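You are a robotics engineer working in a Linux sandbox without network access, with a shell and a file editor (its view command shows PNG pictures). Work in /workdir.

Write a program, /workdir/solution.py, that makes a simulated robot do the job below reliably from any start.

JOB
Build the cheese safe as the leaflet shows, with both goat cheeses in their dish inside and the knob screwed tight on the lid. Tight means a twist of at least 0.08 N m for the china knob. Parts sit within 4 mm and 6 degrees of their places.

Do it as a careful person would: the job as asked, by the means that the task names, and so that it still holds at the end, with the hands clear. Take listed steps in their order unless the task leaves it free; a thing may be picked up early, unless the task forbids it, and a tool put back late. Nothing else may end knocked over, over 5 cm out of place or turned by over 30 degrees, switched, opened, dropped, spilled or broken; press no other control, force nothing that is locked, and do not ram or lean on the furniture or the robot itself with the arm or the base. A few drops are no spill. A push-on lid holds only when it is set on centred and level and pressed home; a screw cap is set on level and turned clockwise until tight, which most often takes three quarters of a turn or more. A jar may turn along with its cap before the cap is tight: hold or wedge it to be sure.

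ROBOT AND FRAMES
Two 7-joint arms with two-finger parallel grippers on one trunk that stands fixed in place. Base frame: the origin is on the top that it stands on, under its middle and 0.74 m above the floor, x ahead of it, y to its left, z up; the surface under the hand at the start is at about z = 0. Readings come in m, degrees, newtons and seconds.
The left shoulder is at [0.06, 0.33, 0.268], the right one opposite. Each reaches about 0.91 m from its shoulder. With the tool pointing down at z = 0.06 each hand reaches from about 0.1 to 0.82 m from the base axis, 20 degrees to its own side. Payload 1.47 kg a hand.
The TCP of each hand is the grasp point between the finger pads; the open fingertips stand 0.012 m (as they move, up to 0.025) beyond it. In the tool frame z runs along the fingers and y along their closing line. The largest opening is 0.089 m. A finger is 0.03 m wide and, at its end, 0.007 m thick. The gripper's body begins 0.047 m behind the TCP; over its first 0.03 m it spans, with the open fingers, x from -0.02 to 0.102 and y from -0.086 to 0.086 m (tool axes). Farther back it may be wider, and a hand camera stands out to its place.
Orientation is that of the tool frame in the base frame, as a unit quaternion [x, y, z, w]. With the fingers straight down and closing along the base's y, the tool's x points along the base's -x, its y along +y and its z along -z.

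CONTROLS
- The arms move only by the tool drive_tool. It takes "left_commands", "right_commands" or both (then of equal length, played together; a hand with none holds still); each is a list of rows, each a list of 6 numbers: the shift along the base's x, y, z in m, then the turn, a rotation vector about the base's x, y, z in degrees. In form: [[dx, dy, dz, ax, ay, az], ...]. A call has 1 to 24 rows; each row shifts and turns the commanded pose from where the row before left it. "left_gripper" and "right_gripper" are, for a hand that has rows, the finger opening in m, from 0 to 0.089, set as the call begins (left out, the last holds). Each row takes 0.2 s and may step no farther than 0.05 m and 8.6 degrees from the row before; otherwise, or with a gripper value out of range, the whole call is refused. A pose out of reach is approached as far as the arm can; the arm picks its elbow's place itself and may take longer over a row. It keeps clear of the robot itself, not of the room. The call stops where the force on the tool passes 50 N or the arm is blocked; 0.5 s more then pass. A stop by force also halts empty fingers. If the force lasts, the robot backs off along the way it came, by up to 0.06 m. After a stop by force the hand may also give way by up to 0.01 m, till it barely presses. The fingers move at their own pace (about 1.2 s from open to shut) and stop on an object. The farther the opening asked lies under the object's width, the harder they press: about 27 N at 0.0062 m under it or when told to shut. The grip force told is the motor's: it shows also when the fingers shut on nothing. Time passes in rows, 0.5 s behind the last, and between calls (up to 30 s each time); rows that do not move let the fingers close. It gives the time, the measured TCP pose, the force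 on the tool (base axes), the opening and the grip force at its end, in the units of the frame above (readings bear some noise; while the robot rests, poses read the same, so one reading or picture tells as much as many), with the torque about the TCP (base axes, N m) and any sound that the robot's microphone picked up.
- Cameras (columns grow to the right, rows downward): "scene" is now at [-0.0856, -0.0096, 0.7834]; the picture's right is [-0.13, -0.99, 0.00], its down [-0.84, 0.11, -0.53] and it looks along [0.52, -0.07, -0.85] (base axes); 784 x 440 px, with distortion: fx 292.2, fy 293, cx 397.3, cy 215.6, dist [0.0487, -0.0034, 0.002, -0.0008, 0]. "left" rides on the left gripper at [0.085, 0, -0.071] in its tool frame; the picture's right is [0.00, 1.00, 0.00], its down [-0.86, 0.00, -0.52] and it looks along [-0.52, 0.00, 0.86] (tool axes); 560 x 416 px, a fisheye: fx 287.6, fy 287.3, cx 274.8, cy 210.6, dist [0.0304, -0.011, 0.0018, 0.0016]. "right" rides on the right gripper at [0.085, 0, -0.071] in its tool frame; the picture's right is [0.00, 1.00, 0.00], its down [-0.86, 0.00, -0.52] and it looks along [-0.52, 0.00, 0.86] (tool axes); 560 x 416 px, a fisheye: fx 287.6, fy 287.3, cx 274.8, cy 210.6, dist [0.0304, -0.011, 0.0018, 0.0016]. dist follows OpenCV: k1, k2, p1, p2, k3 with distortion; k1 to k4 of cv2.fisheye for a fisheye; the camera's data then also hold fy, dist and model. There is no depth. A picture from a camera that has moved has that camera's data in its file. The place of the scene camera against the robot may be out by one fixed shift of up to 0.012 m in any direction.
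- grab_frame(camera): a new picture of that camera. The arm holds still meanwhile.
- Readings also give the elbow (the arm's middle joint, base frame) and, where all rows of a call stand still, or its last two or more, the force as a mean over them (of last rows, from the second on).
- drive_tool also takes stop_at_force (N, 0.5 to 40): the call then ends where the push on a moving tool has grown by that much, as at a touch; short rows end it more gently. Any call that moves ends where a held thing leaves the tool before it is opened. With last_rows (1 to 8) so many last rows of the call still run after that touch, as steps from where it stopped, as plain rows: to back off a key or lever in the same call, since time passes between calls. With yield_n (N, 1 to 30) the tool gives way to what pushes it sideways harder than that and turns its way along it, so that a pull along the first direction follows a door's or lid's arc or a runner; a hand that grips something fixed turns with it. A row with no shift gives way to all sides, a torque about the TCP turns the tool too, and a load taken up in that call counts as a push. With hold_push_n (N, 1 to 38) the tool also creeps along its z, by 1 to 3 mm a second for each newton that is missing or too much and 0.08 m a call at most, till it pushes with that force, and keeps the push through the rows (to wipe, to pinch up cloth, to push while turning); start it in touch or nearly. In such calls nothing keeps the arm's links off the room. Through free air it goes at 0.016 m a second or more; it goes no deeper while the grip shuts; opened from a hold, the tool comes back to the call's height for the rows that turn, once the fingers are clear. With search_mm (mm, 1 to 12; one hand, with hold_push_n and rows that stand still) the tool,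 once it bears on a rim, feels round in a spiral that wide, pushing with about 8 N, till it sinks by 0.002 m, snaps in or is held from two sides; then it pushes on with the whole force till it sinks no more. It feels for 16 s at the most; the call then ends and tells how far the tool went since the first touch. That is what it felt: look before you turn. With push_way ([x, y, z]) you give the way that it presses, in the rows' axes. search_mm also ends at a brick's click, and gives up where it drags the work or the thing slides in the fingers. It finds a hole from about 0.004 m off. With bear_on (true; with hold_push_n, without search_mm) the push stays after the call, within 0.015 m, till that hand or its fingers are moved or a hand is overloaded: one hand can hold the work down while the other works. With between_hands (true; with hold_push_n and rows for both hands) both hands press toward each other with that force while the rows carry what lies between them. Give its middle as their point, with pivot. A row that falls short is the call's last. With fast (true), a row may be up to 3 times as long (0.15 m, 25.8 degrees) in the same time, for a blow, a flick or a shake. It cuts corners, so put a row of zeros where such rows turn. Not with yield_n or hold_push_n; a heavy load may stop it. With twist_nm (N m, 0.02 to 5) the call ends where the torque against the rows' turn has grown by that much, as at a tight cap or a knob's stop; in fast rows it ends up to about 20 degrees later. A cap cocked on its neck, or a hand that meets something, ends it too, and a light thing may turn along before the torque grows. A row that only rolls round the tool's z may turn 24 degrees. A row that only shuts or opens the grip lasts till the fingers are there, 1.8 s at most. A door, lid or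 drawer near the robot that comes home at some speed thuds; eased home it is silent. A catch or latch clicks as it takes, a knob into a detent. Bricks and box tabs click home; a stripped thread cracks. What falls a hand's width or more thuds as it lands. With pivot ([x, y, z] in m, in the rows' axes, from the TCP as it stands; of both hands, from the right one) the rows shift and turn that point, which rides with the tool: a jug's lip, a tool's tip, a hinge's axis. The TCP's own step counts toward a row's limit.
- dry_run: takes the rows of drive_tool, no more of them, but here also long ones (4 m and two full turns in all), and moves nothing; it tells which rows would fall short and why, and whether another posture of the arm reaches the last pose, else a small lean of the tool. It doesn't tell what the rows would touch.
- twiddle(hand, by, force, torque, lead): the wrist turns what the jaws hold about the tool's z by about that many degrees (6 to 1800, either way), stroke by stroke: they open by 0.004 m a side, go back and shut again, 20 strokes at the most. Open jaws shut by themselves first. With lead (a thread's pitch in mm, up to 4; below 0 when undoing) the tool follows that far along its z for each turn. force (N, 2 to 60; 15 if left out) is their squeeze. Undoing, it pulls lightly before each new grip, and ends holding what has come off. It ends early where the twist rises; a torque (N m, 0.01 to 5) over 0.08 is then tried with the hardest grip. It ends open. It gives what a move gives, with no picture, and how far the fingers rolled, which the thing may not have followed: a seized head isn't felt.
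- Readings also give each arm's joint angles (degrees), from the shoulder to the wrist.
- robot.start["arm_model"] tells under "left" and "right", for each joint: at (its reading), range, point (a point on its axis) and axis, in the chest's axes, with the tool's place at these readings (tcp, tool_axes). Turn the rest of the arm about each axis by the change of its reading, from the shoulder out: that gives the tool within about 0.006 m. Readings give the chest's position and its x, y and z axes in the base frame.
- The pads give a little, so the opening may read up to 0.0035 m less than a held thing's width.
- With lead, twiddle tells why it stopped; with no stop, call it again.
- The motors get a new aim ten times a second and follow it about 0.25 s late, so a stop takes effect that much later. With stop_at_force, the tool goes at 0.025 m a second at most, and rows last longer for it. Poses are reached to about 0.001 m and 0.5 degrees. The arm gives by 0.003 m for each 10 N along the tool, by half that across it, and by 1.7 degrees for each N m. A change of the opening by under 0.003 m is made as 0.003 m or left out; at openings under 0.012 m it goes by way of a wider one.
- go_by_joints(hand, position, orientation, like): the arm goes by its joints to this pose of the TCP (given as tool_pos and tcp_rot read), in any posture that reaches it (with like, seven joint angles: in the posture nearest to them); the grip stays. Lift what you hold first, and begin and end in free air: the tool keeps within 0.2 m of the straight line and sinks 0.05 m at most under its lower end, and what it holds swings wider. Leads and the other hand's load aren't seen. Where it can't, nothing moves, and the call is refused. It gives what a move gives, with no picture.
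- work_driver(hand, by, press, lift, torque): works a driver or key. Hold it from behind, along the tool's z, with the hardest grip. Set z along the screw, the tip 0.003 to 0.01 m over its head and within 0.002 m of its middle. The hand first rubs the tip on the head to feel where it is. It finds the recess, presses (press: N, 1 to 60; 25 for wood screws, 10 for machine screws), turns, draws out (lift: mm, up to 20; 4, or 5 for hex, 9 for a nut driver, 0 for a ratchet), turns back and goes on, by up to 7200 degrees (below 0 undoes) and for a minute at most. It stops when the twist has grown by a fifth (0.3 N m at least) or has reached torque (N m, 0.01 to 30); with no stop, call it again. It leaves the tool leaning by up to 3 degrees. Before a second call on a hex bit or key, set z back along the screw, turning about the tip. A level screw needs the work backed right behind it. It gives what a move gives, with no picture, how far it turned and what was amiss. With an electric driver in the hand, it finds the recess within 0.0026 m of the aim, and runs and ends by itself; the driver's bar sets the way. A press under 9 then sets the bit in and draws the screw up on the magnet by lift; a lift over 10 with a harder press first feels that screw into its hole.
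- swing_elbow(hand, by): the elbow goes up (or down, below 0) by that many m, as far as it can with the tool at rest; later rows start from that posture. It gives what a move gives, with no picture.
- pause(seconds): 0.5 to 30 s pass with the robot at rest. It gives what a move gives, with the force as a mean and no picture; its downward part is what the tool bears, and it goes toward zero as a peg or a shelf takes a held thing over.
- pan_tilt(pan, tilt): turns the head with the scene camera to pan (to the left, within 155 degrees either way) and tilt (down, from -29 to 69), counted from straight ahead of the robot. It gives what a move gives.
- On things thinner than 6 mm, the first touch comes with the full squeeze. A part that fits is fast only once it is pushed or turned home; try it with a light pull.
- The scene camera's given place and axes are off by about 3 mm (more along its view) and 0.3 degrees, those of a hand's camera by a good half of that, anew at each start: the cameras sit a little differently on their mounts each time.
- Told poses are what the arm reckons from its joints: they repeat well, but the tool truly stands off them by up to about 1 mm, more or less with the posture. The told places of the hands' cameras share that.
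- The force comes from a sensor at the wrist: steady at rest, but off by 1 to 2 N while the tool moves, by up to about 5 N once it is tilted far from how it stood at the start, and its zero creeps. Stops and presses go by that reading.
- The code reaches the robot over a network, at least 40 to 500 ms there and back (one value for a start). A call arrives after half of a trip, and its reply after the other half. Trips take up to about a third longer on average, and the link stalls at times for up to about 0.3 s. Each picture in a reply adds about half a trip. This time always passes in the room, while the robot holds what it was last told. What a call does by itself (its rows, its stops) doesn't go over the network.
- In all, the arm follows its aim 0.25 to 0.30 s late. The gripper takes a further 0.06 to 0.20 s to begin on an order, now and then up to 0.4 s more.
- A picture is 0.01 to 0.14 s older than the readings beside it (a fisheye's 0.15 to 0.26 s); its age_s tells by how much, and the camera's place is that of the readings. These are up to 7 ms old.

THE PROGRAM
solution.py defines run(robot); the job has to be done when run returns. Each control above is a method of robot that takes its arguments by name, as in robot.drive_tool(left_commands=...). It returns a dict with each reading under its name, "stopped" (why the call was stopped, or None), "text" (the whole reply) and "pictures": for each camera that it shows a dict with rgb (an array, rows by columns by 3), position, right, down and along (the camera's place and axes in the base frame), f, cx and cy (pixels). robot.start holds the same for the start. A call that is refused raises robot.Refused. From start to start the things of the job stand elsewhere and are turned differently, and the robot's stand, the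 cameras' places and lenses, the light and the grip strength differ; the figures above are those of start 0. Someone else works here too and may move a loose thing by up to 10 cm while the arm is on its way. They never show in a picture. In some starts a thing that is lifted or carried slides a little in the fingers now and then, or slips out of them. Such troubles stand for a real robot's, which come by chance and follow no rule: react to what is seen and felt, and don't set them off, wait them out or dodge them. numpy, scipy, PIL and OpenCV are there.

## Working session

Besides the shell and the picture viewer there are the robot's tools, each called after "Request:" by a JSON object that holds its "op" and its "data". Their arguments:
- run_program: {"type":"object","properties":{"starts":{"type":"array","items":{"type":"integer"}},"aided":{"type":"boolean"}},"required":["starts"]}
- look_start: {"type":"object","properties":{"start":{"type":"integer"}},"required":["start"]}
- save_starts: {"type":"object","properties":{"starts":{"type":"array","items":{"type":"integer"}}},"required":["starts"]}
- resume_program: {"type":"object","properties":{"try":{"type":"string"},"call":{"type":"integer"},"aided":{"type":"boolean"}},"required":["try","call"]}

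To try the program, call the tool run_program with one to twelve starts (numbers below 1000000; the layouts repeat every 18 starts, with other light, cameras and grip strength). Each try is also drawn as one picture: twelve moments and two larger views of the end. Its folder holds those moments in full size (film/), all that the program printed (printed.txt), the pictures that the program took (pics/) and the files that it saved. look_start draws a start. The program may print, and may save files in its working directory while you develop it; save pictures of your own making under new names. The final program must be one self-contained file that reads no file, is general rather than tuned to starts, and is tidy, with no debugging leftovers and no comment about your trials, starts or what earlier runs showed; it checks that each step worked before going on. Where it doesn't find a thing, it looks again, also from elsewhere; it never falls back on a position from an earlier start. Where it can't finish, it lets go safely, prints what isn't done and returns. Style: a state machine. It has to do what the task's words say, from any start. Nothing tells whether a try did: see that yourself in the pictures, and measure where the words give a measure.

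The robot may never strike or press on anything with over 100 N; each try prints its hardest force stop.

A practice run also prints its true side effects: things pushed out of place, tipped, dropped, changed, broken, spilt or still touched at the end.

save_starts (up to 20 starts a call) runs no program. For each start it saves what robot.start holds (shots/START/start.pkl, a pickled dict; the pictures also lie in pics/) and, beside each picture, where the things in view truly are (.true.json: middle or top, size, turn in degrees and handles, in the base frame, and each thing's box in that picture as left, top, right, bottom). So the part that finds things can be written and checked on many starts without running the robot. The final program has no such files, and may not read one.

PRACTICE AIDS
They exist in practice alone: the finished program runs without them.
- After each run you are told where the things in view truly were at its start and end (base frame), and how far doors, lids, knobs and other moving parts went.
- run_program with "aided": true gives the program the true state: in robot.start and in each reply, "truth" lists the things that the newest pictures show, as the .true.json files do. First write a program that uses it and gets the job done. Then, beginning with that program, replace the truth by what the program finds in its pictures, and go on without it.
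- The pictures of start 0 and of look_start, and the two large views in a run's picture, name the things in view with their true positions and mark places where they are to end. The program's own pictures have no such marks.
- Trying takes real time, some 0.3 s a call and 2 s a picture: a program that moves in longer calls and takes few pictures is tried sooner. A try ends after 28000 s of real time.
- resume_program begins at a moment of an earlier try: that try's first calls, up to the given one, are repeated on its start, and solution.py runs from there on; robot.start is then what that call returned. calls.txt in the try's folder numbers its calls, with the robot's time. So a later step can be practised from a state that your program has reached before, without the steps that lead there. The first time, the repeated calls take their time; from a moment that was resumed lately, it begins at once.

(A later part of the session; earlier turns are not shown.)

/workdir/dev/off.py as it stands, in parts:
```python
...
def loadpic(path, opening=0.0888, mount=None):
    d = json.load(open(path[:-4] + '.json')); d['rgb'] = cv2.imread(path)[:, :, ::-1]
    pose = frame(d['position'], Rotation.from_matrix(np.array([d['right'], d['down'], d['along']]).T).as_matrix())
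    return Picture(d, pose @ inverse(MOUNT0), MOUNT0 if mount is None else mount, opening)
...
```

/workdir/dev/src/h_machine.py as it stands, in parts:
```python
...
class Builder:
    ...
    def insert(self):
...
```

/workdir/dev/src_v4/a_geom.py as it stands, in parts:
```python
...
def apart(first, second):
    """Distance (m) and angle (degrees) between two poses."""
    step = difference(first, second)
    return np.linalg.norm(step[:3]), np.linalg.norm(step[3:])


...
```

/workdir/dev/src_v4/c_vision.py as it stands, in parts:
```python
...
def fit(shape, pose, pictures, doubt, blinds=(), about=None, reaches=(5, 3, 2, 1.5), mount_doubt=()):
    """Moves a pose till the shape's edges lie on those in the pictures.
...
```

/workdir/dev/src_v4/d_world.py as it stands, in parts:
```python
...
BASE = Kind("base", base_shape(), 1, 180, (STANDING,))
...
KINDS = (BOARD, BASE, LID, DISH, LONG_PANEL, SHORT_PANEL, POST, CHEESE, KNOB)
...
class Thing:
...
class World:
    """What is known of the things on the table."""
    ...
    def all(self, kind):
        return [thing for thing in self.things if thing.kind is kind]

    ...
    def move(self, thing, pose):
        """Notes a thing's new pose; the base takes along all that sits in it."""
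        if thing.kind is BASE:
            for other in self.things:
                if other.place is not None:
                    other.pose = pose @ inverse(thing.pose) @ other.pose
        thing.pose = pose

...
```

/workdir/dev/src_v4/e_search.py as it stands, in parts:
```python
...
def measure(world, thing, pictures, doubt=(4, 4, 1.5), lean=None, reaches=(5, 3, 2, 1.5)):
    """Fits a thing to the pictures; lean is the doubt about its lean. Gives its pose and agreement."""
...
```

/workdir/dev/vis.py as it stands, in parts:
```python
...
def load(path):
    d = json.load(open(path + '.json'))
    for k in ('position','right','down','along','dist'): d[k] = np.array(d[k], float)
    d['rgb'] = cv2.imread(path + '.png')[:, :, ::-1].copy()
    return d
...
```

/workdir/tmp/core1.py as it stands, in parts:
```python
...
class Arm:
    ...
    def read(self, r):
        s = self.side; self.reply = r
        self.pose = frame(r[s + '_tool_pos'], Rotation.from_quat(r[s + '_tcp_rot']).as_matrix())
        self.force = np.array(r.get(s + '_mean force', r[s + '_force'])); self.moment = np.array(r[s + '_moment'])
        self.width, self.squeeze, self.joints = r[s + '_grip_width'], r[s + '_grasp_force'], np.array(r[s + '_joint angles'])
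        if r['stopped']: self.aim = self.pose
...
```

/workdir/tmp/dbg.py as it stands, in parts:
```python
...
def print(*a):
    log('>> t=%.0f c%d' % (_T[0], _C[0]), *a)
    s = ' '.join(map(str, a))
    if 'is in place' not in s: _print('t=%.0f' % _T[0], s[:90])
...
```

```bash
cd /workdir
sed -n 148,158p runs/026_start63/log.txt | cut -c1-170; for s in 61 64 65 66 67 68; do echo == $s; awk '/^JOB/{p=($0 ~ / lid /)} p' runs/026_start$s/log.txt | grep -E "feel|see lid|load" | tail -4 | tr -s ' ' | cut -c1-130; grep "knob sunk" runs/026_start$s/log.txt; done; grep -h "see .* panel" runs/026_*/log.txt | awk '{print $5}' | sort -n | head -12 | tr '\n' ' '
```

```text
   see post #96 0.70 [-0.2  0.1 -0.  -1.   0.4 -0.7] tilt 0.4
   stages [-0.9 -0.1  0.  -0.   4.2  0.2] [ 1.9 -0.   0.  -0.   4.2  0.2]
   feel r0 free [-0.8  0.3 94.9  0.1  4.   0.1] tool [7.6 0.6] F [-0.1  0.1  0. ] lim 0.9 t 852.1
   feel r0 free [ 1.7  0.2 84.5 -0.1  4.4  0.1] tool [5.1 0.2] F [-0.3 -0.1 -0.2] lim 1.0 t 862.7
   feel r0 touch [-0.3 -0.7  0.3 -0.1  0.3  0.1] tool [ 0.3 -0.7] F [0.  0.8 4.9] lim 3.9 t 877.4
   see base #97 0.31 [-1.9  1.5 -0.1 -0.   0.  -0.5] tilt 0.0
   see post #97 0.60 [0.4 0.1 0.  0.7 1.3 0.4] tilt 1.7
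   see post #97 0.65 [ 0.6 -0.4 -0.   0.2  0.9  1.5] tilt 1.0
   see long panel #97 0.22 [-1.1 -1.3  0.  -0.  -0.  -3.1] tilt 0.0
>> t=882 c615 RELEASE: the long panel is not seen where it was put
SURVEY t=955 c674 #109 board [287 200   5] t0 s53; board [ 290 -360    5] t0 s41; base [254 -80  12] t0 s58; lid [ 368 -359   36] t0 s68; short [354 125  58] t0 s51; shor
== 61
 load #101 0.56 [-0.1 0.2 -0.3 0.1 0.2 0.2] w 5.5 F 27.0
 load #102 0.54 [ 0. 0. 0. 0. -0. -0.] w 5.5 F 26.9
 feel r0 touch [ 0. -0.2 1.6 -0.3 0.1 0.3] tool [0.2 0. ] F [-0.5 0.1 -0.5] lim -0.7 t 1173.1
 see lid #103 0.48 [-1.3 0.1 0.6 -0. -0. 0.4] tilt 0.0
   knob sunk 7.4 lid vs base [-1.3  1.8  1.5  0.  -0.  -2.4]
== 64
 load #116 0.66 [-0. 0.1 0. 0.1 0.1 0.1] w 5.6 F 27.3
 load #117 0.70 [-0.1 0.1 -0. 0. -0. -0. ] w 5.6 F 27.2
 feel r0 touch [-0.2 -0.2 1.1 -0.3 0. -0.2] tool [0.2 0.2] F [1. 0.9 0.3] lim -0.3 t 1299.8
 see lid #118 0.79 [-1.1 0.3 0.4 0. 0. 0.1] tilt 0.0
   knob sunk 6.6 lid vs base [ 1.8  0.9  1.2  0.  -0.  -1.8]
== 65
 load #101 0.63 [ 0. 0.1 -0. 0.1 0. 0.1] w 5.6 F 27.2
 load #102 0.66 [ 0. 0. -0. 0. -0.1 0. ] w 5.6 F 26.8
 feel r0 touch [ 0.3 0. 0.8 -0.2 -0.1 -0.2] tool [-0.2 -0.3] F [-0.2 -0.4 0.1] lim -0.8 t 940.7
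 see lid #103 0.79 [-1.1 1.2 0.6 0. 0. -0.1] tilt 0.0
   knob sunk 6.7 lid vs base [-1.2 -0.8  1.   0.  -0.   0.5]
== 66
 load #101 0.62 [0.2 0.4 0.5 0.3 0.2 0.3] w 5.6 F 21.3
 load #102 0.57 [ 0. 0.1 0. 0.1 -0.1 0. ] w 5.6 F 21.3
 feel r0 touch [-0.4 -0.1 1.3 0.1 0. 0.3] tool [0.3 0.3] F [-0.9 0. 1.2] lim -1.5 t 1137.3
 see lid #103 0.61 [1.6 0.2 0.3 0. 0. 0.1] tilt 0.0
   knob sunk 6.3 lid vs base [ 2.9  2.6  1.6 -0.   0.   0.1]
== 67
 load #101 0.63 [ 0.1 -0.2 0.1 0.1 0.6 0.2] w 5.6 F 27.5
 load #102 0.55 [ 0. 0. 0.1 -0. -0. -0. ] w 5.6 F 27.1
 feel r0 touch [-0.1 -0.3 1.6 -0.1 0.1 0.1] tool [ 0.3 -0. ] F [-0.7 -0.6 -0.9] lim -1.2 t 1241.5
 see lid #103 0.52 [ 1.5 0.5 0.4 -0. 0. 0.1] tilt 0.0
   knob sunk 6.9 lid vs base [ 5.1  1.2  1.7  0.  -0.  -0.6]
== 68
 load #101 0.54 [-0.1 0.1 -0.1 0. 0.1 -0. ] w 5.7 F 19.2
 load #102 0.61 [ 0. 0.1 -0. 0. 0. 0. ] w 5.7 F 19.3
 feel r0 touch [-0. -0. 1.4 0. 0.1 -0. ] tool [0.1 0. ] F [-1.1 0.3 1.8] lim -1.5 t 1003.3
 see lid #103 0.55 [ 1. -1.6 0.6 -0. -0. 0.1] tilt 0.0
   knob sunk 6.5 lid vs base [ 1.6 -0.8  0.4  0.  -0.  -1.2]
0.22 0.40 0.45 0.45 0.46 0.48 0.48 0.51 0.51 0.51 0.52 0.52 
```

```bash
cd /workdir; cat > tmp/t9.py <<'EOF'
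exec(open('dev/off.py').read()); sys.path.insert(0,'tmp'); from nth import nth; import re
K={k.name:k for k in KINDS}
def world_at(S,n):
    w=World(); w.things=[Thing(K[k],P,pl) for k,P,pl in S[n][3]]; return w
if __name__=='__main__':
 for s in (61,63,64,66,67):
  d='runs/026_start%d'%s; S=pickle.load(open(d+'/states.pkl','rb')); looks=[int(m) for m in re.findall(r'see base #(\d+)',open(d+'/log.txt').read())]; out=[]; ref=None
  for n in looks:
    side,mount,wd,things,job=S[n]; w=world_at(S,n); b=w.all(BASE)[0]
    if sum(t.place is not None for t in w.things)<7 or job[0]=='post': ref=b.pose; continue
    w.move(b,ref); p=loadpic(nth(d,n),wd,mount); r=[]
    for reaches in ((3,2,1.5),(8,5,3,2,1.5)):
        P,sc=measure(w,b,[p],(3,3,.3),reaches=reaches); r.append('%.1f/%d'%(apart(P,ref)[0]*1000,100*(sc or 0)))
    out.append(side[0]+' '+' '.join(r))
  print(s,' | '.join(out))
EOF
python tmp/t9.py
```

```text
61 l 0.7/36 0.7/36 | l 0.7/50 0.5/48 | l 2.5/43 4.2/41 | l 0.8/50 1.4/37 | l 1.3/47 1.3/47 | l 0.8/36 0.9/36 | l 1.1/42 1.1/41 | l 0.5/27 0.5/26
63 l 2.8/35 3.2/22 | l 2.2/37 2.2/37 | l 2.6/32 2.6/32 | l 2.3/34 3.2/28 | l 2.9/28 4.5/20 | l 2.6/24 3.0/15 | l 3.1/31 4.0/23 | l 1.2/23 3.2/1
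64 l 0.8/35 0.9/35 | l 0.9/49 1.0/49 | l 0.6/40 0.6/40 | l 1.0/56 2.6/36 | r 0.3/68 0.3/67 | r 0.2/74 0.2/74 | l 1.3/42 1.3/42 | l 0.3/44 0.3/44
66 l 0.7/46 1.3/42 | l 0.4/58 0.8/50 | l 1.8/28 1.8/28 | l 0.4/55 1.0/51 | l 0.7/53 1.0/49 | l 0.6/63 0.6/63 | l 0.8/52 0.8/52 | l 1.0/35 1.1/35
67 l 1.0/26 1.1/23 | l 1.3/37 1.4/37 | l 3.1/44 3.2/46 | l 1.1/38 1.9/28 | l 1.4/47 1.5/46 | l 1.3/32 1.7/32 | l 0.6/41 0.6/37 | l 1.0/32 1.2/32
```

```bash
cd /workdir; for k in post dish lid base cheese knob; do echo -n "$k: "; grep -h "see $k #" runs/026_*/log.txt | awk '{print $4}' | sort -n | uniq -c | head -9 | awk '{printf "%s(%s) ",$2,$1}'; echo; done; grep -h "feel r[1-3]" runs/026_*/log.txt | wc -l;  grep -c "feel r0" runs/026_*/log.txt | tr '\n' ' '; grep -h "^CAL" runs/026_*/log.txt | awk '{print $3}' | sort | uniq -c; grep -h unwind runs/026_*/log.txt | wc -l
```

```text
post: -1.00(56) 0.19(1) 0.37(1) 0.49(1) 0.50(3) 0.53(1) 0.56(5) 0.57(1) 0.58(2) 
dish: -1.00(1) 0.39(1) 0.45(1) 0.46(1) 0.48(1) 0.53(1) 0.54(2) 0.56(1) 0.57(1) 
lid: 0.48(2) 0.50(1) 0.52(1) 0.54(1) 0.55(1) 0.58(1) 0.61(2) 0.62(1) 0.64(2) 
base: 0.16(1) 0.18(1) 0.21(1) 0.22(2) 0.24(1) 0.25(1) 0.26(1) 0.27(2) 0.28(1) 
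cheese: 0.34(1) 0.39(1) 0.53(1) 0.54(1) 0.55(1) 0.57(1) 0.58(1) 0.62(3) 0.63(3) 
knob: 0.03(2) 0.14(1) 0.36(1) 0.41(1) 0.44(1) 0.47(2) 0.49(2) 0.50(1) 0.51(2) 
0
runs/026_start61/log.txt:28 runs/026_start62/log.txt:22 runs/026_start63/log.txt:27 runs/026_start64/log.txt:29 runs/026_start65/log.txt:26 runs/026_start66/log.txt:27 runs/026_start67/log.txt:26 runs/026_start68/log.txt:25      16 True
3
```

```bash
cd /workdir; ls; ls dev dev/src tmp | head -120; wc -l dev/src/*.py
```

```text
__pycache__
dev
log.txt
pics
runs
shots
solution.py
start0
tmp
dev:
build.sh
drops.py
kin.py
lib0.py
mont.py
off.py
offplan.py
src
src_v1
src_v2
src_v3
src_v4
vis.py

dev/src:
a_geom.py
b_shapes.py
c_vision.py
d_world.py
e_search.py
f_arm.py
g_plan.py
h_machine.py

tmp:
a.png
b.png
c.png
core1.py
d.png
dbg.py
dbg0.py
drops0.pkl
drops1.pkl
e1.py
e2.py
e3.py
e4.py
e5.py
e6.py
ed.py
ed2.py
exp.py
f1.py
f2.py
f3.py
f4.py
loads.py
m.png
m0.png
m1.png
m12.png
m2.png
m3.png
motion.py
mount18.pkl
nth.py
o0.txt
o1.txt
p1.py
p2.py
p3.py
p4.py
probe1.py
probe2.py
probe3.py
sub.py
t.py
t1.py
t2.py
t3.py
t4.py
t4_0.txt
t4_1.txt
t5.py
t6.py
t7.py
t8.py
t9.py
x1.py
  137 dev/src/a_geom.py
  157 dev/src/b_shapes.py
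  258 dev/src/c_vision.py
  205 dev/src/d_world.py
  137 dev/src/e_search.py
  126 dev/src/f_arm.py
  127 dev/src/g_plan.py
  439 dev/src/h_machine.py
 1586 total
```

```bash
cd /workdir; cat dev/src/a_geom.py dev/src/b_shapes.py dev/src/c_vision.py
```

```text
"""Builds the cheese safe: dish, cheeses, posts, long panels, short panels, lid and knob.

The hand cameras find each part by its edges. A state machine takes the parts to their places in
the leaflet's order and checks each move by sight and by touch before it goes on.
"""
import copy
from contextlib import suppress
from dataclasses import dataclass, field
from enum import Enum, auto
from itertools import product

import cv2
import numpy as np
from scipy.ndimage import maximum_filter1d
from scipy.spatial.transform import Rotation

MM = 1e-3
UP = np.array([0.0, 0.0, 1.0])


class Trouble(Exception):
    """Something did not go as it should."""


class OutOfReach(Trouble):
    """An arm cannot get to a pose."""


# ---------------------------------------------------------------- poses (4 x 4 matrices) and boxes

def unit(v):
    return v / (np.linalg.norm(v, axis=-1, keepdims=True) + 1e-12)


def frame(position=(0, 0, 0), rotation=np.eye(3)):
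    pose = np.eye(4)
    pose[:3, :3], pose[:3, 3] = rotation, position
    return pose


def shift(x=0.0, y=0.0, z=0.0):
    return frame((x, y, z))


def turn(x=0.0, y=0.0, z=0.0):
    """A turn by a rotation vector in degrees."""
    return frame(rotation=cv2.Rodrigues(np.radians([x, y, z]))[0])


def nudge(step):
    """A small move, given in mm and degrees."""
    return shift(*np.multiply(step[:3], MM)) @ turn(*step[3:])


def inverse(pose):
    return frame(-pose[:3, :3].T @ pose[:3, 3], pose[:3, :3].T)


def apply(pose, points):
    return points @ pose[:3, :3].T + pose[:3, 3]


def difference(start, end):
    """Shift (m) and rotation vector (degrees) that lead from one pose to another, in base axes."""
    rotation = Rotation.from_matrix(end[:3, :3] @ start[:3, :3].T)
    return np.r_[end[:3, 3] - start[:3, 3], rotation.as_rotvec(degrees=True)]


def moved(pose, step):
    return frame(pose[:3, 3] + step[:3], turn(*step[3:])[:3, :3] @ pose[:3, :3])


def apart(first, second):
    """Distance (m) and angle (degrees) between two poses."""
    step = difference(first, second)
    return np.linalg.norm(step[:3]), np.linalg.norm(step[3:])


def near(first, second, millimetres, degrees):
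    distance, angle = apart(first, second)
    return distance < millimetres * MM and angle < degrees


def heading(pose):
    return np.degrees(np.arctan2(pose[1, 0], pose[0, 0]))


def tilt(pose):
    return np.degrees(np.arccos(np.clip(pose[2, 2], -1, 1)))


def askew(pose):
    """How many degrees a pose is from resting on a face."""
    return np.degrees(np.arccos(min(np.abs(pose[2, :3]).max(), 1)))


def box(middle, size):
    """A box as its pose and half sizes, from its middle and size in mm."""
    return shift(*np.multiply(middle, MM)), np.multiply(size, MM / 2)


def placed(pose, boxes, margin=0.0):
    return [(pose @ own, half + margin) for own, half in boxes]


def corners(boxes):
    signs = np.array(list(product((-1, 1), repeat=3)))
    return np.vstack([apply(pose, signs * half) for pose, half in boxes])


def gap(first, second):
    """The least distance between two sets of boxes along separating axes; 0 or less if they meet."""
    if not first or not second:
        return np.inf
    (a, half_a), (b, half_b) = (map(np.array, zip(*boxes)) for boxes in (first, second))
    i, j = np.indices((len(a), len(b))).reshape(2, -1)
    axes_a, axes_b = a[i, :3, :3].transpose(0, 2, 1), b[j, :3, :3].transpose(0, 2, 1)
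    across = unit(np.cross(axes_a[:, :, None], axes_b[:, None]).reshape(-1, 9, 3))
    axes = np.concatenate([axes_a, axes_b, across], 1)
    spans = (np.abs(axes @ (b[j, :3, 3:] - a[i, :3, 3:]))
             - np.abs(axes @ a[i, :3, :3]) @ half_a[i, :, None]
             - np.abs(axes @ b[j, :3, :3]) @ half_b[j, :, None])
    return spans.max(1).min()


def hidden(eye, points, boxes):
    """Which points lie behind one of the boxes, as seen from the eye."""
    behind = np.zeros(len(points), bool)
    for pose, half in boxes:
        start = (eye - pose[:3, 3]) @ pose[:3, :3]
        rays = (points - eye) @ pose[:3, :3] + 1e-12
        low, high = (-half - start) / rays, (half - start) / rays
        enter, leave = np.minimum(low, high).max(1), np.maximum(low, high).min(1)
        behind |= (enter < leave) & (enter < 1) & (leave > 0)
    return behind


# ---------------------------------------------------------------- shapes (measures in mm)

def rectangle(length, width, x=0, y=0):
    return np.array([(-1, -1), (1, -1), (1, 1), (-1, 1)]) * (length / 2, width / 2) + (x, y)


def circle(radius, x=0, count=48):
    angles = np.linspace(0, 2 * np.pi, count, endpoint=False)
    return np.c_[x + radius * np.cos(angles), radius * np.sin(angles)]


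def loop(outline, z):
    points = np.c_[outline, np.full(len(outline), z)]
    return list(zip(points, np.roll(points, -1, 0)))


def uprights(outline, low, high):
    return [(np.r_[point, low], np.r_[point, high]) for point in outline]


def prism(outline, low, high):
    return loop(outline, low) + loop(outline, high) + uprights(outline, low, high)


class Angular:
    """A thing that shows fixed edges. Points are spaced along them, with at least so many on each."""

    def __init__(self, edges, boxes, spacing, least=1, solids=None):
        points, tangents = [], []
        for start, end in edges:
            count = max(least, int(np.linalg.norm(end - start) / spacing) - 1)
            points += list(np.linspace(start, end, count + 2)[1:-1] * MM)
            tangents += [unit(end - start)] * count
        self.points, self.tangents, self.boxes = np.array(points), np.array(tangents), boxes
        self.hull, self.solids = corners(boxes), solids or boxes

    def outline(self, pose, picture):
        """Points on the edges that face the camera, with their directions, in the thing's frame."""
        own = placed(pose, self.solids, -0.05 * MM)
        seen = ~hidden(picture.eye, apply(pose, self.points), own)
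        return self.points[seen], self.tangents[seen]


class Round:
    """A turned thing, made of convex pieces that are given as (radius, height) pairs."""

    def __init__(self, pieces, boxes):
        self.pieces = [np.vstack([np.c_[circle(radius), np.full(48, z)] for radius, z in piece]) * MM
                       for piece in pieces]
        self.boxes, self.hull = boxes, np.vstack(self.pieces)

    def outline(self, pose, picture):
        """Points on the silhouette, with their directions, in the thing's frame."""
        flat = [picture.project(apply(pose, piece)).astype(np.float32) for piece in self.pieces]
        hulls = [cv2.convexHull(pixels, returnPoints=False)[:, 0] for pixels in flat]
        points, tangents = [], []
        for k, (piece, hull) in enumerate(zip(self.pieces, hulls)):
            ring = piece[np.r_[hull, hull[0]]]
            length = np.r_[0, np.cumsum(np.linalg.norm(np.diff(ring, axis=0), axis=1))]
            even = np.linspace(0, length[-1], 60, endpoint=False)
            ring = np.stack([np.interp(even, length, values) for values in ring.T], 1)
            others = [flat[n][hulls[n]] for n in range(len(flat)) if n != k]
            free = [all(cv2.pointPolygonTest(other, tuple(pixel), False) < 0 for other in others)
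                    for pixel in picture.project(apply(pose, ring))]
            points.append(ring[free])
            tangents.append(unit(np.roll(ring, -1, 0) - np.roll(ring, 1, 0))[free])
        return np.vstack(points), np.vstack(tangents)


def drum(diameter, low, high):
    """Boxes that together come close to a cylinder."""
    plank = [box((0, 0, (low + high) / 2), (diameter, 0.41 * diameter, high - low))]
    return [placed(turn(z=angle), plank)[0] for angle in (0, 45, 90, 135)]


def board_shape():
    return Angular(loop(rectangle(310, 260), 10), [box((0, 0, 5), (310, 260, 10))], 6)


def base_shape():
    edges = loop(rectangle(196, 156), 26) + loop(rectangle(119, 59), 26)
    for x, y in MORTISES:
        edges += loop(rectangle(21, 21, x, y), 26)
    return Angular(edges, [box((0, 0, 13), (196, 156, 26))], 3)


def dish_shape():
    edges = prism(rectangle(116, 56), 0, 16) + loop(circle(25, -28), 16) + loop(circle(25, 28), 16)
    return Angular(edges, [box((0, 0, 8), (116, 56, 16))], 3)


def cheese_shape():
    upper = [(21.3, 29.5), (20.7, 31.8), (19.1, 33.4), (16.8, 34)]
    return Round([upper + [(22, 17)] + [(radius, 34 - z) for radius, z in upper]], drum(44, 0, 34))


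def knob_shape():
    head, neck = [(9.7, 13.5), (15, 18), (15, 28), (14, 30), (12, 31)], [(9.7, 0), (9.7, 13.5)]
    return Round([head, neck], drum(30, 16, 31) + drum(19, 0, 16))


def post_shape():
    """A square post with grooves along its +x and +y faces."""
    section = np.array([(-10, -10), (10, -10), (10, -3.5), (5, -3.5), (5, 3.5), (10, 3.5),
                        (10, 10), (3.5, 10), (3.5, 5), (-3.5, 5), (-3.5, 10), (-10, 10)])
    edges = loop(section, 0) + loop(section, 115) + uprights(section[np.abs(section).max(1) == 10], 0, 115)
    pieces = ((-2.5, -2.5, 15, 15), (0, -6.75, 20, 6.5), (-6.75, 0, 6.5, 20), (6.75, 6.75, 6.5, 6.5))
    solids = [box((x, y, 57.5), (length, width, 115)) for x, y, length, width in pieces]
    return Angular(edges, [box((0, 0, 57.5), (20, 20, 115))], 6, 4, solids)


def panel_shape(length):
    """A frame with gauze in it; its bevels make it look a little thinner than it is."""
    window = [(np.r_[x0, y, z0], np.r_[x1, y, z1]) for y in (-2.75, 2.75)
              for (x0, z0, _), (x1, z1, _) in loop(rectangle(length - 26, 69, 0, 47.5), 0)]
    return Angular(prism(rectangle(length, 5.5), 0, 95) + window, [box((0, 0, 47.5), (length, 5.5, 95))], 7, 6)


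def lid_shape():
    """The lid, from the underside of its plug up; the stud stands on top."""
    boxes = [box((0, 0, 12), (188, 148, 8)), box((0, 0, 4), (142, 102, 8)), box((0, 0, 22), (6, 6, 12))]
    return Angular(loop(rectangle(188, 148), 16), boxes, 3)


def fingers_shape():
    """The outline of the wide open fingers as their own camera sees it, in the tool's frame."""
    lines = np.array([((14, 48, 10.5), (14, 50.5, 10.5)), ((14, 52.65, 9), (14, 52.65, -2)),
                      ((11, 44.1, 9), (-11, 44.1, 9)), ((-14, 44.1, 7), (-14, 44.1, -10))])
    return Angular([*lines, *lines * (1, -1, 1)], HAND_BODY[:1], 100, 8)


def fingertip(opening):
    """How far the fingertips stand beyond the TCP at this opening, in m."""
    return np.sqrt(0.055 ** 2 - (opening / 2 - 0.009) ** 2) - 0.030


def finger_boxes(opening):
    tip, inner = fingertip(opening) / MM, opening / 2 / MM
    parts = ((30, inner, inner + 7, 0, 19), (30, inner, inner + 13, 18, 45), (36, max(inner - 6, 6), inner + 38, 42, 68))
    return [box((0, side * (near + far) / 2, tip - (front + back) / 2), (width, far - near, back - front))
            for side in (-1, 1) for width, near, far, front, back in parts]


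def hand_boxes(opening):
    return finger_boxes(opening) + HAND_BODY


# Palm, camera, the gripper's body and the wrist, in the tool's frame.
HAND_BODY = [box((0, 0, -62), (44, 172, 30)), box((62, 0, -85), (84, 50, 76)),
             box((0, 0, -125), (84, 130, 100)), box((0, 0, -235), (100, 100, 120))]
WIDE_OPEN = 88.8
MORTISES = [(-75, -55), (75, -55), (75, 55), (-75, 55)]
DOWN = turn(y=180)
STANDING, OVERTURNED = np.eye(4), turn(x=180)
LYING = turn(x=90)


# ---------------------------------------------------------------- seeing

class Picture:
    """A hand camera's fisheye picture, with the tool's pose and the camera's mount on it."""

    def __init__(self, data, tool, mount, opening):
        self.rgb = np.asarray(data["rgb"], np.float32)
        self.logarithm = np.log(cv2.GaussianBlur(self.rgb, (0, 0), 0.7) + 25)
        self.focal, self.middle = np.array([data["f"], data["fy"]]), np.array([data["cx"], data["cy"]])
        self.lens = [*data["dist"][::-1], 1]
        self.data, self.tool, self.mount, self.opening = data, tool, mount, opening
        self.set_pose(tool @ mount)
        rows, columns = np.indices(self.rgb.shape[:2])
        inside = np.hypot(columns - self.middle[0], rows - self.middle[1]) < 1.04 * self.focal[0]
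        inside &= rows - self.middle[1] < np.where(abs(columns - self.middle[0]) < 14, 0.645, 0.57) * self.focal[1]
        self.clear = np.zeros(rows.shape, np.uint8)
        self.clear[6:-6, 6:-6] = inside[6:-6, 6:-6]
        self.field, self.pads = self.clear.copy(), placed(tool, finger_boxes(opening)[::3], -0.3 * MM)
        for finger in placed(tool, finger_boxes(opening), 1.5 * MM):
            shadow = cv2.convexHull(self.project(corners([finger])).astype(np.int32))
            cv2.fillConvexPoly(self.clear, shadow, 0)

    def set_pose(self, pose):
        self.pose, self.eye = pose, pose[:3, 3]

    def from_pose(self, pose):
        other = copy.copy(self)
        other.set_pose(pose)
        return other

    def remounted(self, mount):
        return Picture(self.data, self.tool, mount, self.opening)

    def in_hand(self):
        """The picture for a look at what the fingers hold: that lies before them, not behind."""
        other = copy.copy(self)
        other.clear = self.field
        return other

    def project(self, points):
        local = (points - self.eye) @ self.pose[:3, :3]
        radius = np.hypot(local[..., 0], local[..., 1]) + 1e-12
        angle = np.minimum(np.arctan2(radius, local[..., 2]), 1.5)
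        bent = angle * np.polyval(self.lens, angle * angle)
        return local[..., :2] * (bent / radius)[..., None] * self.focal + self.middle

    def shows(self, pixels):
        return sample(self.clear, pixels, cv2.INTER_NEAREST) > 0

    def edges(self, shape, pose, blinds):
        """The shape's visible edge points and directions, in its own frame."""
        points, tangents = shape.outline(pose, self)
        if not len(points):
            return points, tangents
        world = apply(pose, points)
        seen = self.shows(self.project(world)[None])[0] & ~hidden(self.eye, world, blinds)
        return points[seen], tangents[seen]

    def across(self, pose, points, tangents):
        """Where edge points fall in the picture, and the direction across the edge there."""
        pixels = self.project(apply(pose, points))
        along = unit(self.project(apply(pose, points + tangents * MM)) - pixels)
        return pixels, along[:, ::-1] * (1, -1)


def sample(image, pixels, interpolation=cv2.INTER_LINEAR):
    return cv2.remap(image, pixels.astype(np.float32), None, interpolation)


def trace(picture, shape, pose, blinds, reach):
    """Seeks each edge point within some pixels across its edge: points, pixels, normals, weights."""
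    points, tangents = picture.edges(shape, pose, blinds)
    if not len(points):
        return points, np.zeros((0, 2)), np.zeros((0, 2)), np.zeros(0)
    pixels, normals = picture.across(pose, points, tangents)
    steps = np.arange(-reach - 1, reach + 1.1, 0.5)
    lines = pixels[:, None] + steps[:, None] * normals[:, None]
    along = (normals[:, ::-1] * (1, -1))[:, None]
    profile = sum(sample(picture.rgb, lines + k * along, cv2.INTER_CUBIC) for k in (-1, 0, 1)) / 3
    slope = np.linalg.norm(profile[:, 2:] - profile[:, :-2], axis=2)
    before, middle, after, steps = slope[:, :-2], slope[:, 1:-1], slope[:, 2:], steps[2:-2]
    merit = ((middle >= before) & (middle >= after)) * np.sqrt(middle) * np.exp(-0.5 * (steps / reach) ** 2)
    best = np.arange(len(points)), merit.argmax(1)
    bend = before[best] - 2 * middle[best] + after[best] - 1e-6
    offsets = steps[best[1]] + 0.25 * np.clip((before[best] - after[best]) / bend, -1, 1)
    weights = (merit[best] > 0) * np.clip(middle[best] / 20, 0, 1) ** 2
    return points, pixels + offsets[:, None] * normals, normals, weights


def agreement(shape, pose, pictures, blinds=(), ways=None):
    """The share of the shape's visible edge that the pictures show at this pose; None if it is hidden.

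    Half of it is for the edges that lie across one way (the worst of those given, else of the thing's
    axes), so that the ends of a thing count as much as its long sides.
    """
    scores, shares = [], []
    for picture in pictures:
        points, pixels, normals, weights = trace(picture, shape, pose, blinds, 3)
        points = apply(pose, points)
        meant = picture.project(points)
        scores += list(weights * np.exp(-(((meant - pixels) * normals).sum(1) / 0.8) ** 2))
        shares.append([(unit(picture.project(points + way * MM) - meant) * normals).sum(1) ** 2 + 1e-9
                       for way in ways or pose[:3, :3].T])
    if len(scores) < 25:
        return None
    return (np.mean(scores) + min(np.average(scores, weights=share) for share in np.hstack(shares))) / 2


def fit(shape, pose, pictures, doubt, blinds=(), about=None, reaches=(5, 3, 2, 1.5), mount_doubt=()):
    """Moves a pose till the shape's edges lie on those in the pictures.

    The doubts (mm and degrees, in the thing's axes or those of about) say how far off the pose may be.
    With mount_doubt (in the tool's axes) the camera's mount is fitted too, and is given with the pose.
    """
    about = pose if about is None else about
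    doubt, own = np.r_[doubt, mount_doubt] + 1e-4, inverse(about) @ pose
    change = np.zeros(len(doubt))

    def state(change):
        views = [p.from_pose(p.tool @ nudge(change[6:]) @ p.mount) if mount_doubt else p for p in pictures]
        return about @ nudge(change[:6]) @ own, views

    def misses(change, traces):
        now, views = state(change)
        return np.concatenate([((view.project(apply(now, points)) - pixels) * normals).sum(1)
                               for view, (points, pixels, normals, _) in zip(views, traces)])

    for reach in reaches:
        now, views = state(change)
        traces = [trace(view, shape, now, blinds, reach) for view in views]
        strength = np.concatenate([found[3] for found in traces])
        miss = misses(change, traces)
        slopes = np.stack([misses(change + step, traces) - miss for step in 0.01 * np.eye(len(doubt))], 1) / 0.01
        step = np.zeros(len(doubt))
        for power in (0.5, 1, 1):
            weights = strength / (1 + ((miss + slopes @ step) / (0.25 * reach)) ** 2) ** power
            normal = slopes.T @ (slopes * weights[:, None]) + np.diag(doubt ** -2)
            step = -np.linalg.solve(normal, slopes.T @ (weights * miss) + change / doubt ** 2)
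        change += step
    pose = state(change)[0]
    return (pose, nudge(change[6:]) @ pictures[0].mount) if mount_doubt else pose


def fit_edge_on(shape, pose, picture):
    """Moves a held panel in its own plane till its corners and joints lie on marks in the picture."""
    image, end = cv2.blur(picture.logarithm, (5, 1)), shape.hull[:, 0].max() / MM
    before, after = np.roll(image, 2, 0) - image, np.roll(image, -2, 0) - image
    steps = np.linalg.norm(cv2.Sobel(image, -1, 0, 1), axis=2)
    lines = 2 * (np.minimum(abs(before), abs(after)) * (before * after > 0)).sum(2)
    steps, lines = (marks / (maximum_filter1d(marks, 5, 0) + 0.25) for marks in (steps, lines))
    green = image @ np.float32([-1, 2, -1])
    green = cv2.blur(np.clip((green - np.median(green) - 0.06) / 0.12, 0, 1), (1, 5))
    over, under = np.roll(green, 5, 0), np.roll(green, -5, 0)
    inner = 0.5 + 0.5 * np.minimum(over, under)
    maps = {"near end": steps * np.maximum(under - over, 0), "far end": steps * np.maximum(over - under, 0),
            "corner": 0.6 * maximum_filter1d(steps * inner, 5, 0), "joint": lines * inner}

    spots = [(side * along, 0, height) for along in (end, end - 13) for side in (-1, 1) for height in (0, 95)]
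    spots, joints = apply(pose, np.array(spots) * MM), np.arange(8) >= 4
    seen = ~hidden(picture.eye, spots, placed(pose, shape.boxes, -0.05 * MM))
    rows = picture.project(spots[seen])[:, 1]
    x, z, pitch = np.meshgrid(np.arange(-6, 6.1, 0.25), np.arange(-8, 26, 0.5), np.arange(-12, 12.1, 0.25))
    cos, sin = np.cos(np.radians(pitch)), np.sin(np.radians(pitch))
    merit = -0.15 * np.sqrt(np.abs(x) / 2 + np.abs(z) / 5 + np.abs(pitch) / 2)
    for (a, b, c), row, joint in zip(apply(inverse(picture.tool), spots[seen]), rows, joints[seen]):
        name = "joint" if joint else "near end" if row == rows.min() else "far end" if row == rows.max() else "corner"
        local = np.stack([a * cos + c * sin + x * MM, np.full(x.shape, b), c * cos - a * sin + z * MM], -1)
        pixels = picture.project(apply(picture.tool, local)).reshape(len(x), -1, 2)
        merit += sample(maps[name] * picture.clear, pixels).reshape(x.shape)
    best = np.unravel_index(merit.argmax(), merit.shape)
    return picture.tool @ nudge((x[best], 0, z[best], 0, pitch[best], 0)) @ inverse(picture.tool) @ pose


def fit_held(shape, pose, picture, roll):
    """Finds a held thing that may have slid or turned in the fingers; roll is the doubt about its turn."""
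    pictures, fits = [picture.in_hand()], [(0.2, pose)]
    for slide in (0, -3, 3, 6, 9, 12, 15, 18, 21, 24, 27):
        guess = shift(z=-slide * MM) @ pose
        for doubt, reaches in (((0.1, 0.5, 1.5, 0, 0, 0), (5, 3)), ((1, 0.5, 1, 0.3, 1, roll), (5, 3, 2, 1.5))):
            guess = fit(shape, guess, pictures, doubt, picture.pads, picture.tool, reaches)
        score = agreement(shape, guess, pictures, picture.pads, [UP]) or 0
        fits.append((score - 0.02 * min(apart(pose, guess)[0] / MM, 3), guess))
    return max(fits, key=lambda entry: entry[0])[1]


def notches(pose, pictures, blinds):
    """For each side of a standing post, how unlike the plain middle of its top the spot of a groove looks."""
    spots = np.array([(x, y, 115) for x in (6.5, 8) for y in (-2, 0, 2)] + [(0, 0, 115)]) * MM
    points = np.array([apply(pose @ turn(z=angle), spots) for angle in (0, 90, 180, 270)])
    contrasts = [np.zeros(4)]
    for picture in pictures:
        pixels = picture.project(points)
        if picture.shows(pixels).all() and not hidden(picture.eye, points.reshape(-1, 3), blinds).any():
            colours = sample(picture.logarithm, pixels)
            contrasts.append(np.tanh(2 * np.linalg.norm(colours[:, :-1] - colours[:, -1:], axis=2)).mean(1))
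    return np.sum(contrasts, 0) / max(len(contrasts) - 1, 1)


class Overview:
    """The edges of several pictures, laid over each other on level planes."""

    CELL, DIRECTIONS = 2 * MM, 12
    XS, YS = np.arange(-0.04, 0.70, CELL), np.arange(-0.66, 0.62, CELL)

    def __init__(self, pictures):
        self.pictures, self.planes = pictures, {}

    def plane(self, height):
        """One map of edge strength for each direction across an edge."""
        level = round(height / 0.004)
        if level not in self.planes:
            grid = np.stack(np.broadcast_arrays(self.XS[:, None], self.YS, level * 0.004), -1)
            angles = np.linspace(0, np.pi, self.DIRECTIONS, endpoint=False)
            total, views = np.zeros((self.DIRECTIONS, *grid.shape[:2]), np.float32), 0.1
            for picture in self.pictures:
                pixels = picture.project(grid)
                flat = sample(picture.logarithm, pixels)
                dx, dy = cv2.Sobel(flat, -1, 0, 1, scale=0.25), cv2.Sobel(flat, -1, 1, 0, scale=0.25)
                xx, xy, yy = (np.einsum("ijk,ijk->ij", a, b) for a, b in ((dx, dx), (dx, dy), (dy, dy)))
                weight = np.float32(picture.shows(pixels) * unit(picture.eye - grid)[..., 2] ** 4)
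                weight *= weight > 0.15
                strength = (xx + yy) / (xx + yy + 0.12 ** 2)
                for k, angle in enumerate(np.float32(2 * angles)):
                    match = ((xx - yy) * np.cos(angle) + 2 * xy * np.sin(angle)) / (xx + yy + 1e-9)
                    total[k] += weight * cv2.dilate(strength * np.maximum(match, 0) ** 3, np.ones((3, 3)))
                views = views + weight
            self.planes[level] = total / views
        return self.planes[level]

    def guesses(self, shape, rest, period, count):
        """The likeliest poses of a thing that rests like this, turned about the vertical."""
        above = self.pictures[0].from_pose(shift(z=0.5) @ DOWN)
        points, tangents = shape.outline(rest, above)
        points, tangents = apply(rest, points), tangents @ rest[:3, :3].T
        top = np.flatnonzero(points[:, 2] > points[:, 2].max() - 4 * MM)
        top = top[np.linspace(0, len(top) - 1, min(len(top), 48)).astype(int)]
        points, tangents = points[top], tangents[top]
        size = np.hypot(points[:, 0], points[:, 1]).max() / self.CELL
        border, maps = int(size) + 2, self.plane(points[:, 2].mean())
        rows, columns = maps.shape[1:]
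        maps = np.pad(maps, ((0, 0), (border, border), (border, border)))
        best, best_yaw = np.zeros((rows, columns), np.float32), np.zeros((rows, columns))
        for yaw in np.linspace(0, period, int(np.radians(period) * size / 2) + 1, endpoint=False):
            cells = np.round(apply(turn(z=yaw), points)[:, :2] / self.CELL).astype(int) + border
            angles = np.arctan2(tangents[:, 1], tangents[:, 0]) + np.radians(yaw + 90)
            score = np.zeros((rows, columns), np.float32)
            for (i, j), k in zip(cells, np.round(angles / np.pi * self.DIRECTIONS).astype(int)):
                score += maps[k % self.DIRECTIONS, i:i + rows, j:j + columns]
            np.copyto(best_yaw, yaw, where=score > best)
            np.maximum(best, score, out=best)
        poses = []
        for _ in range(count):
            i, j = np.unravel_index(best.argmax(), best.shape)
            poses.append(shift(self.XS[i], self.YS[j]) @ turn(z=best_yaw[i, j]) @ rest)
            cv2.circle(best, (int(j), int(i)), 8, 0, -1)
        return poses
```

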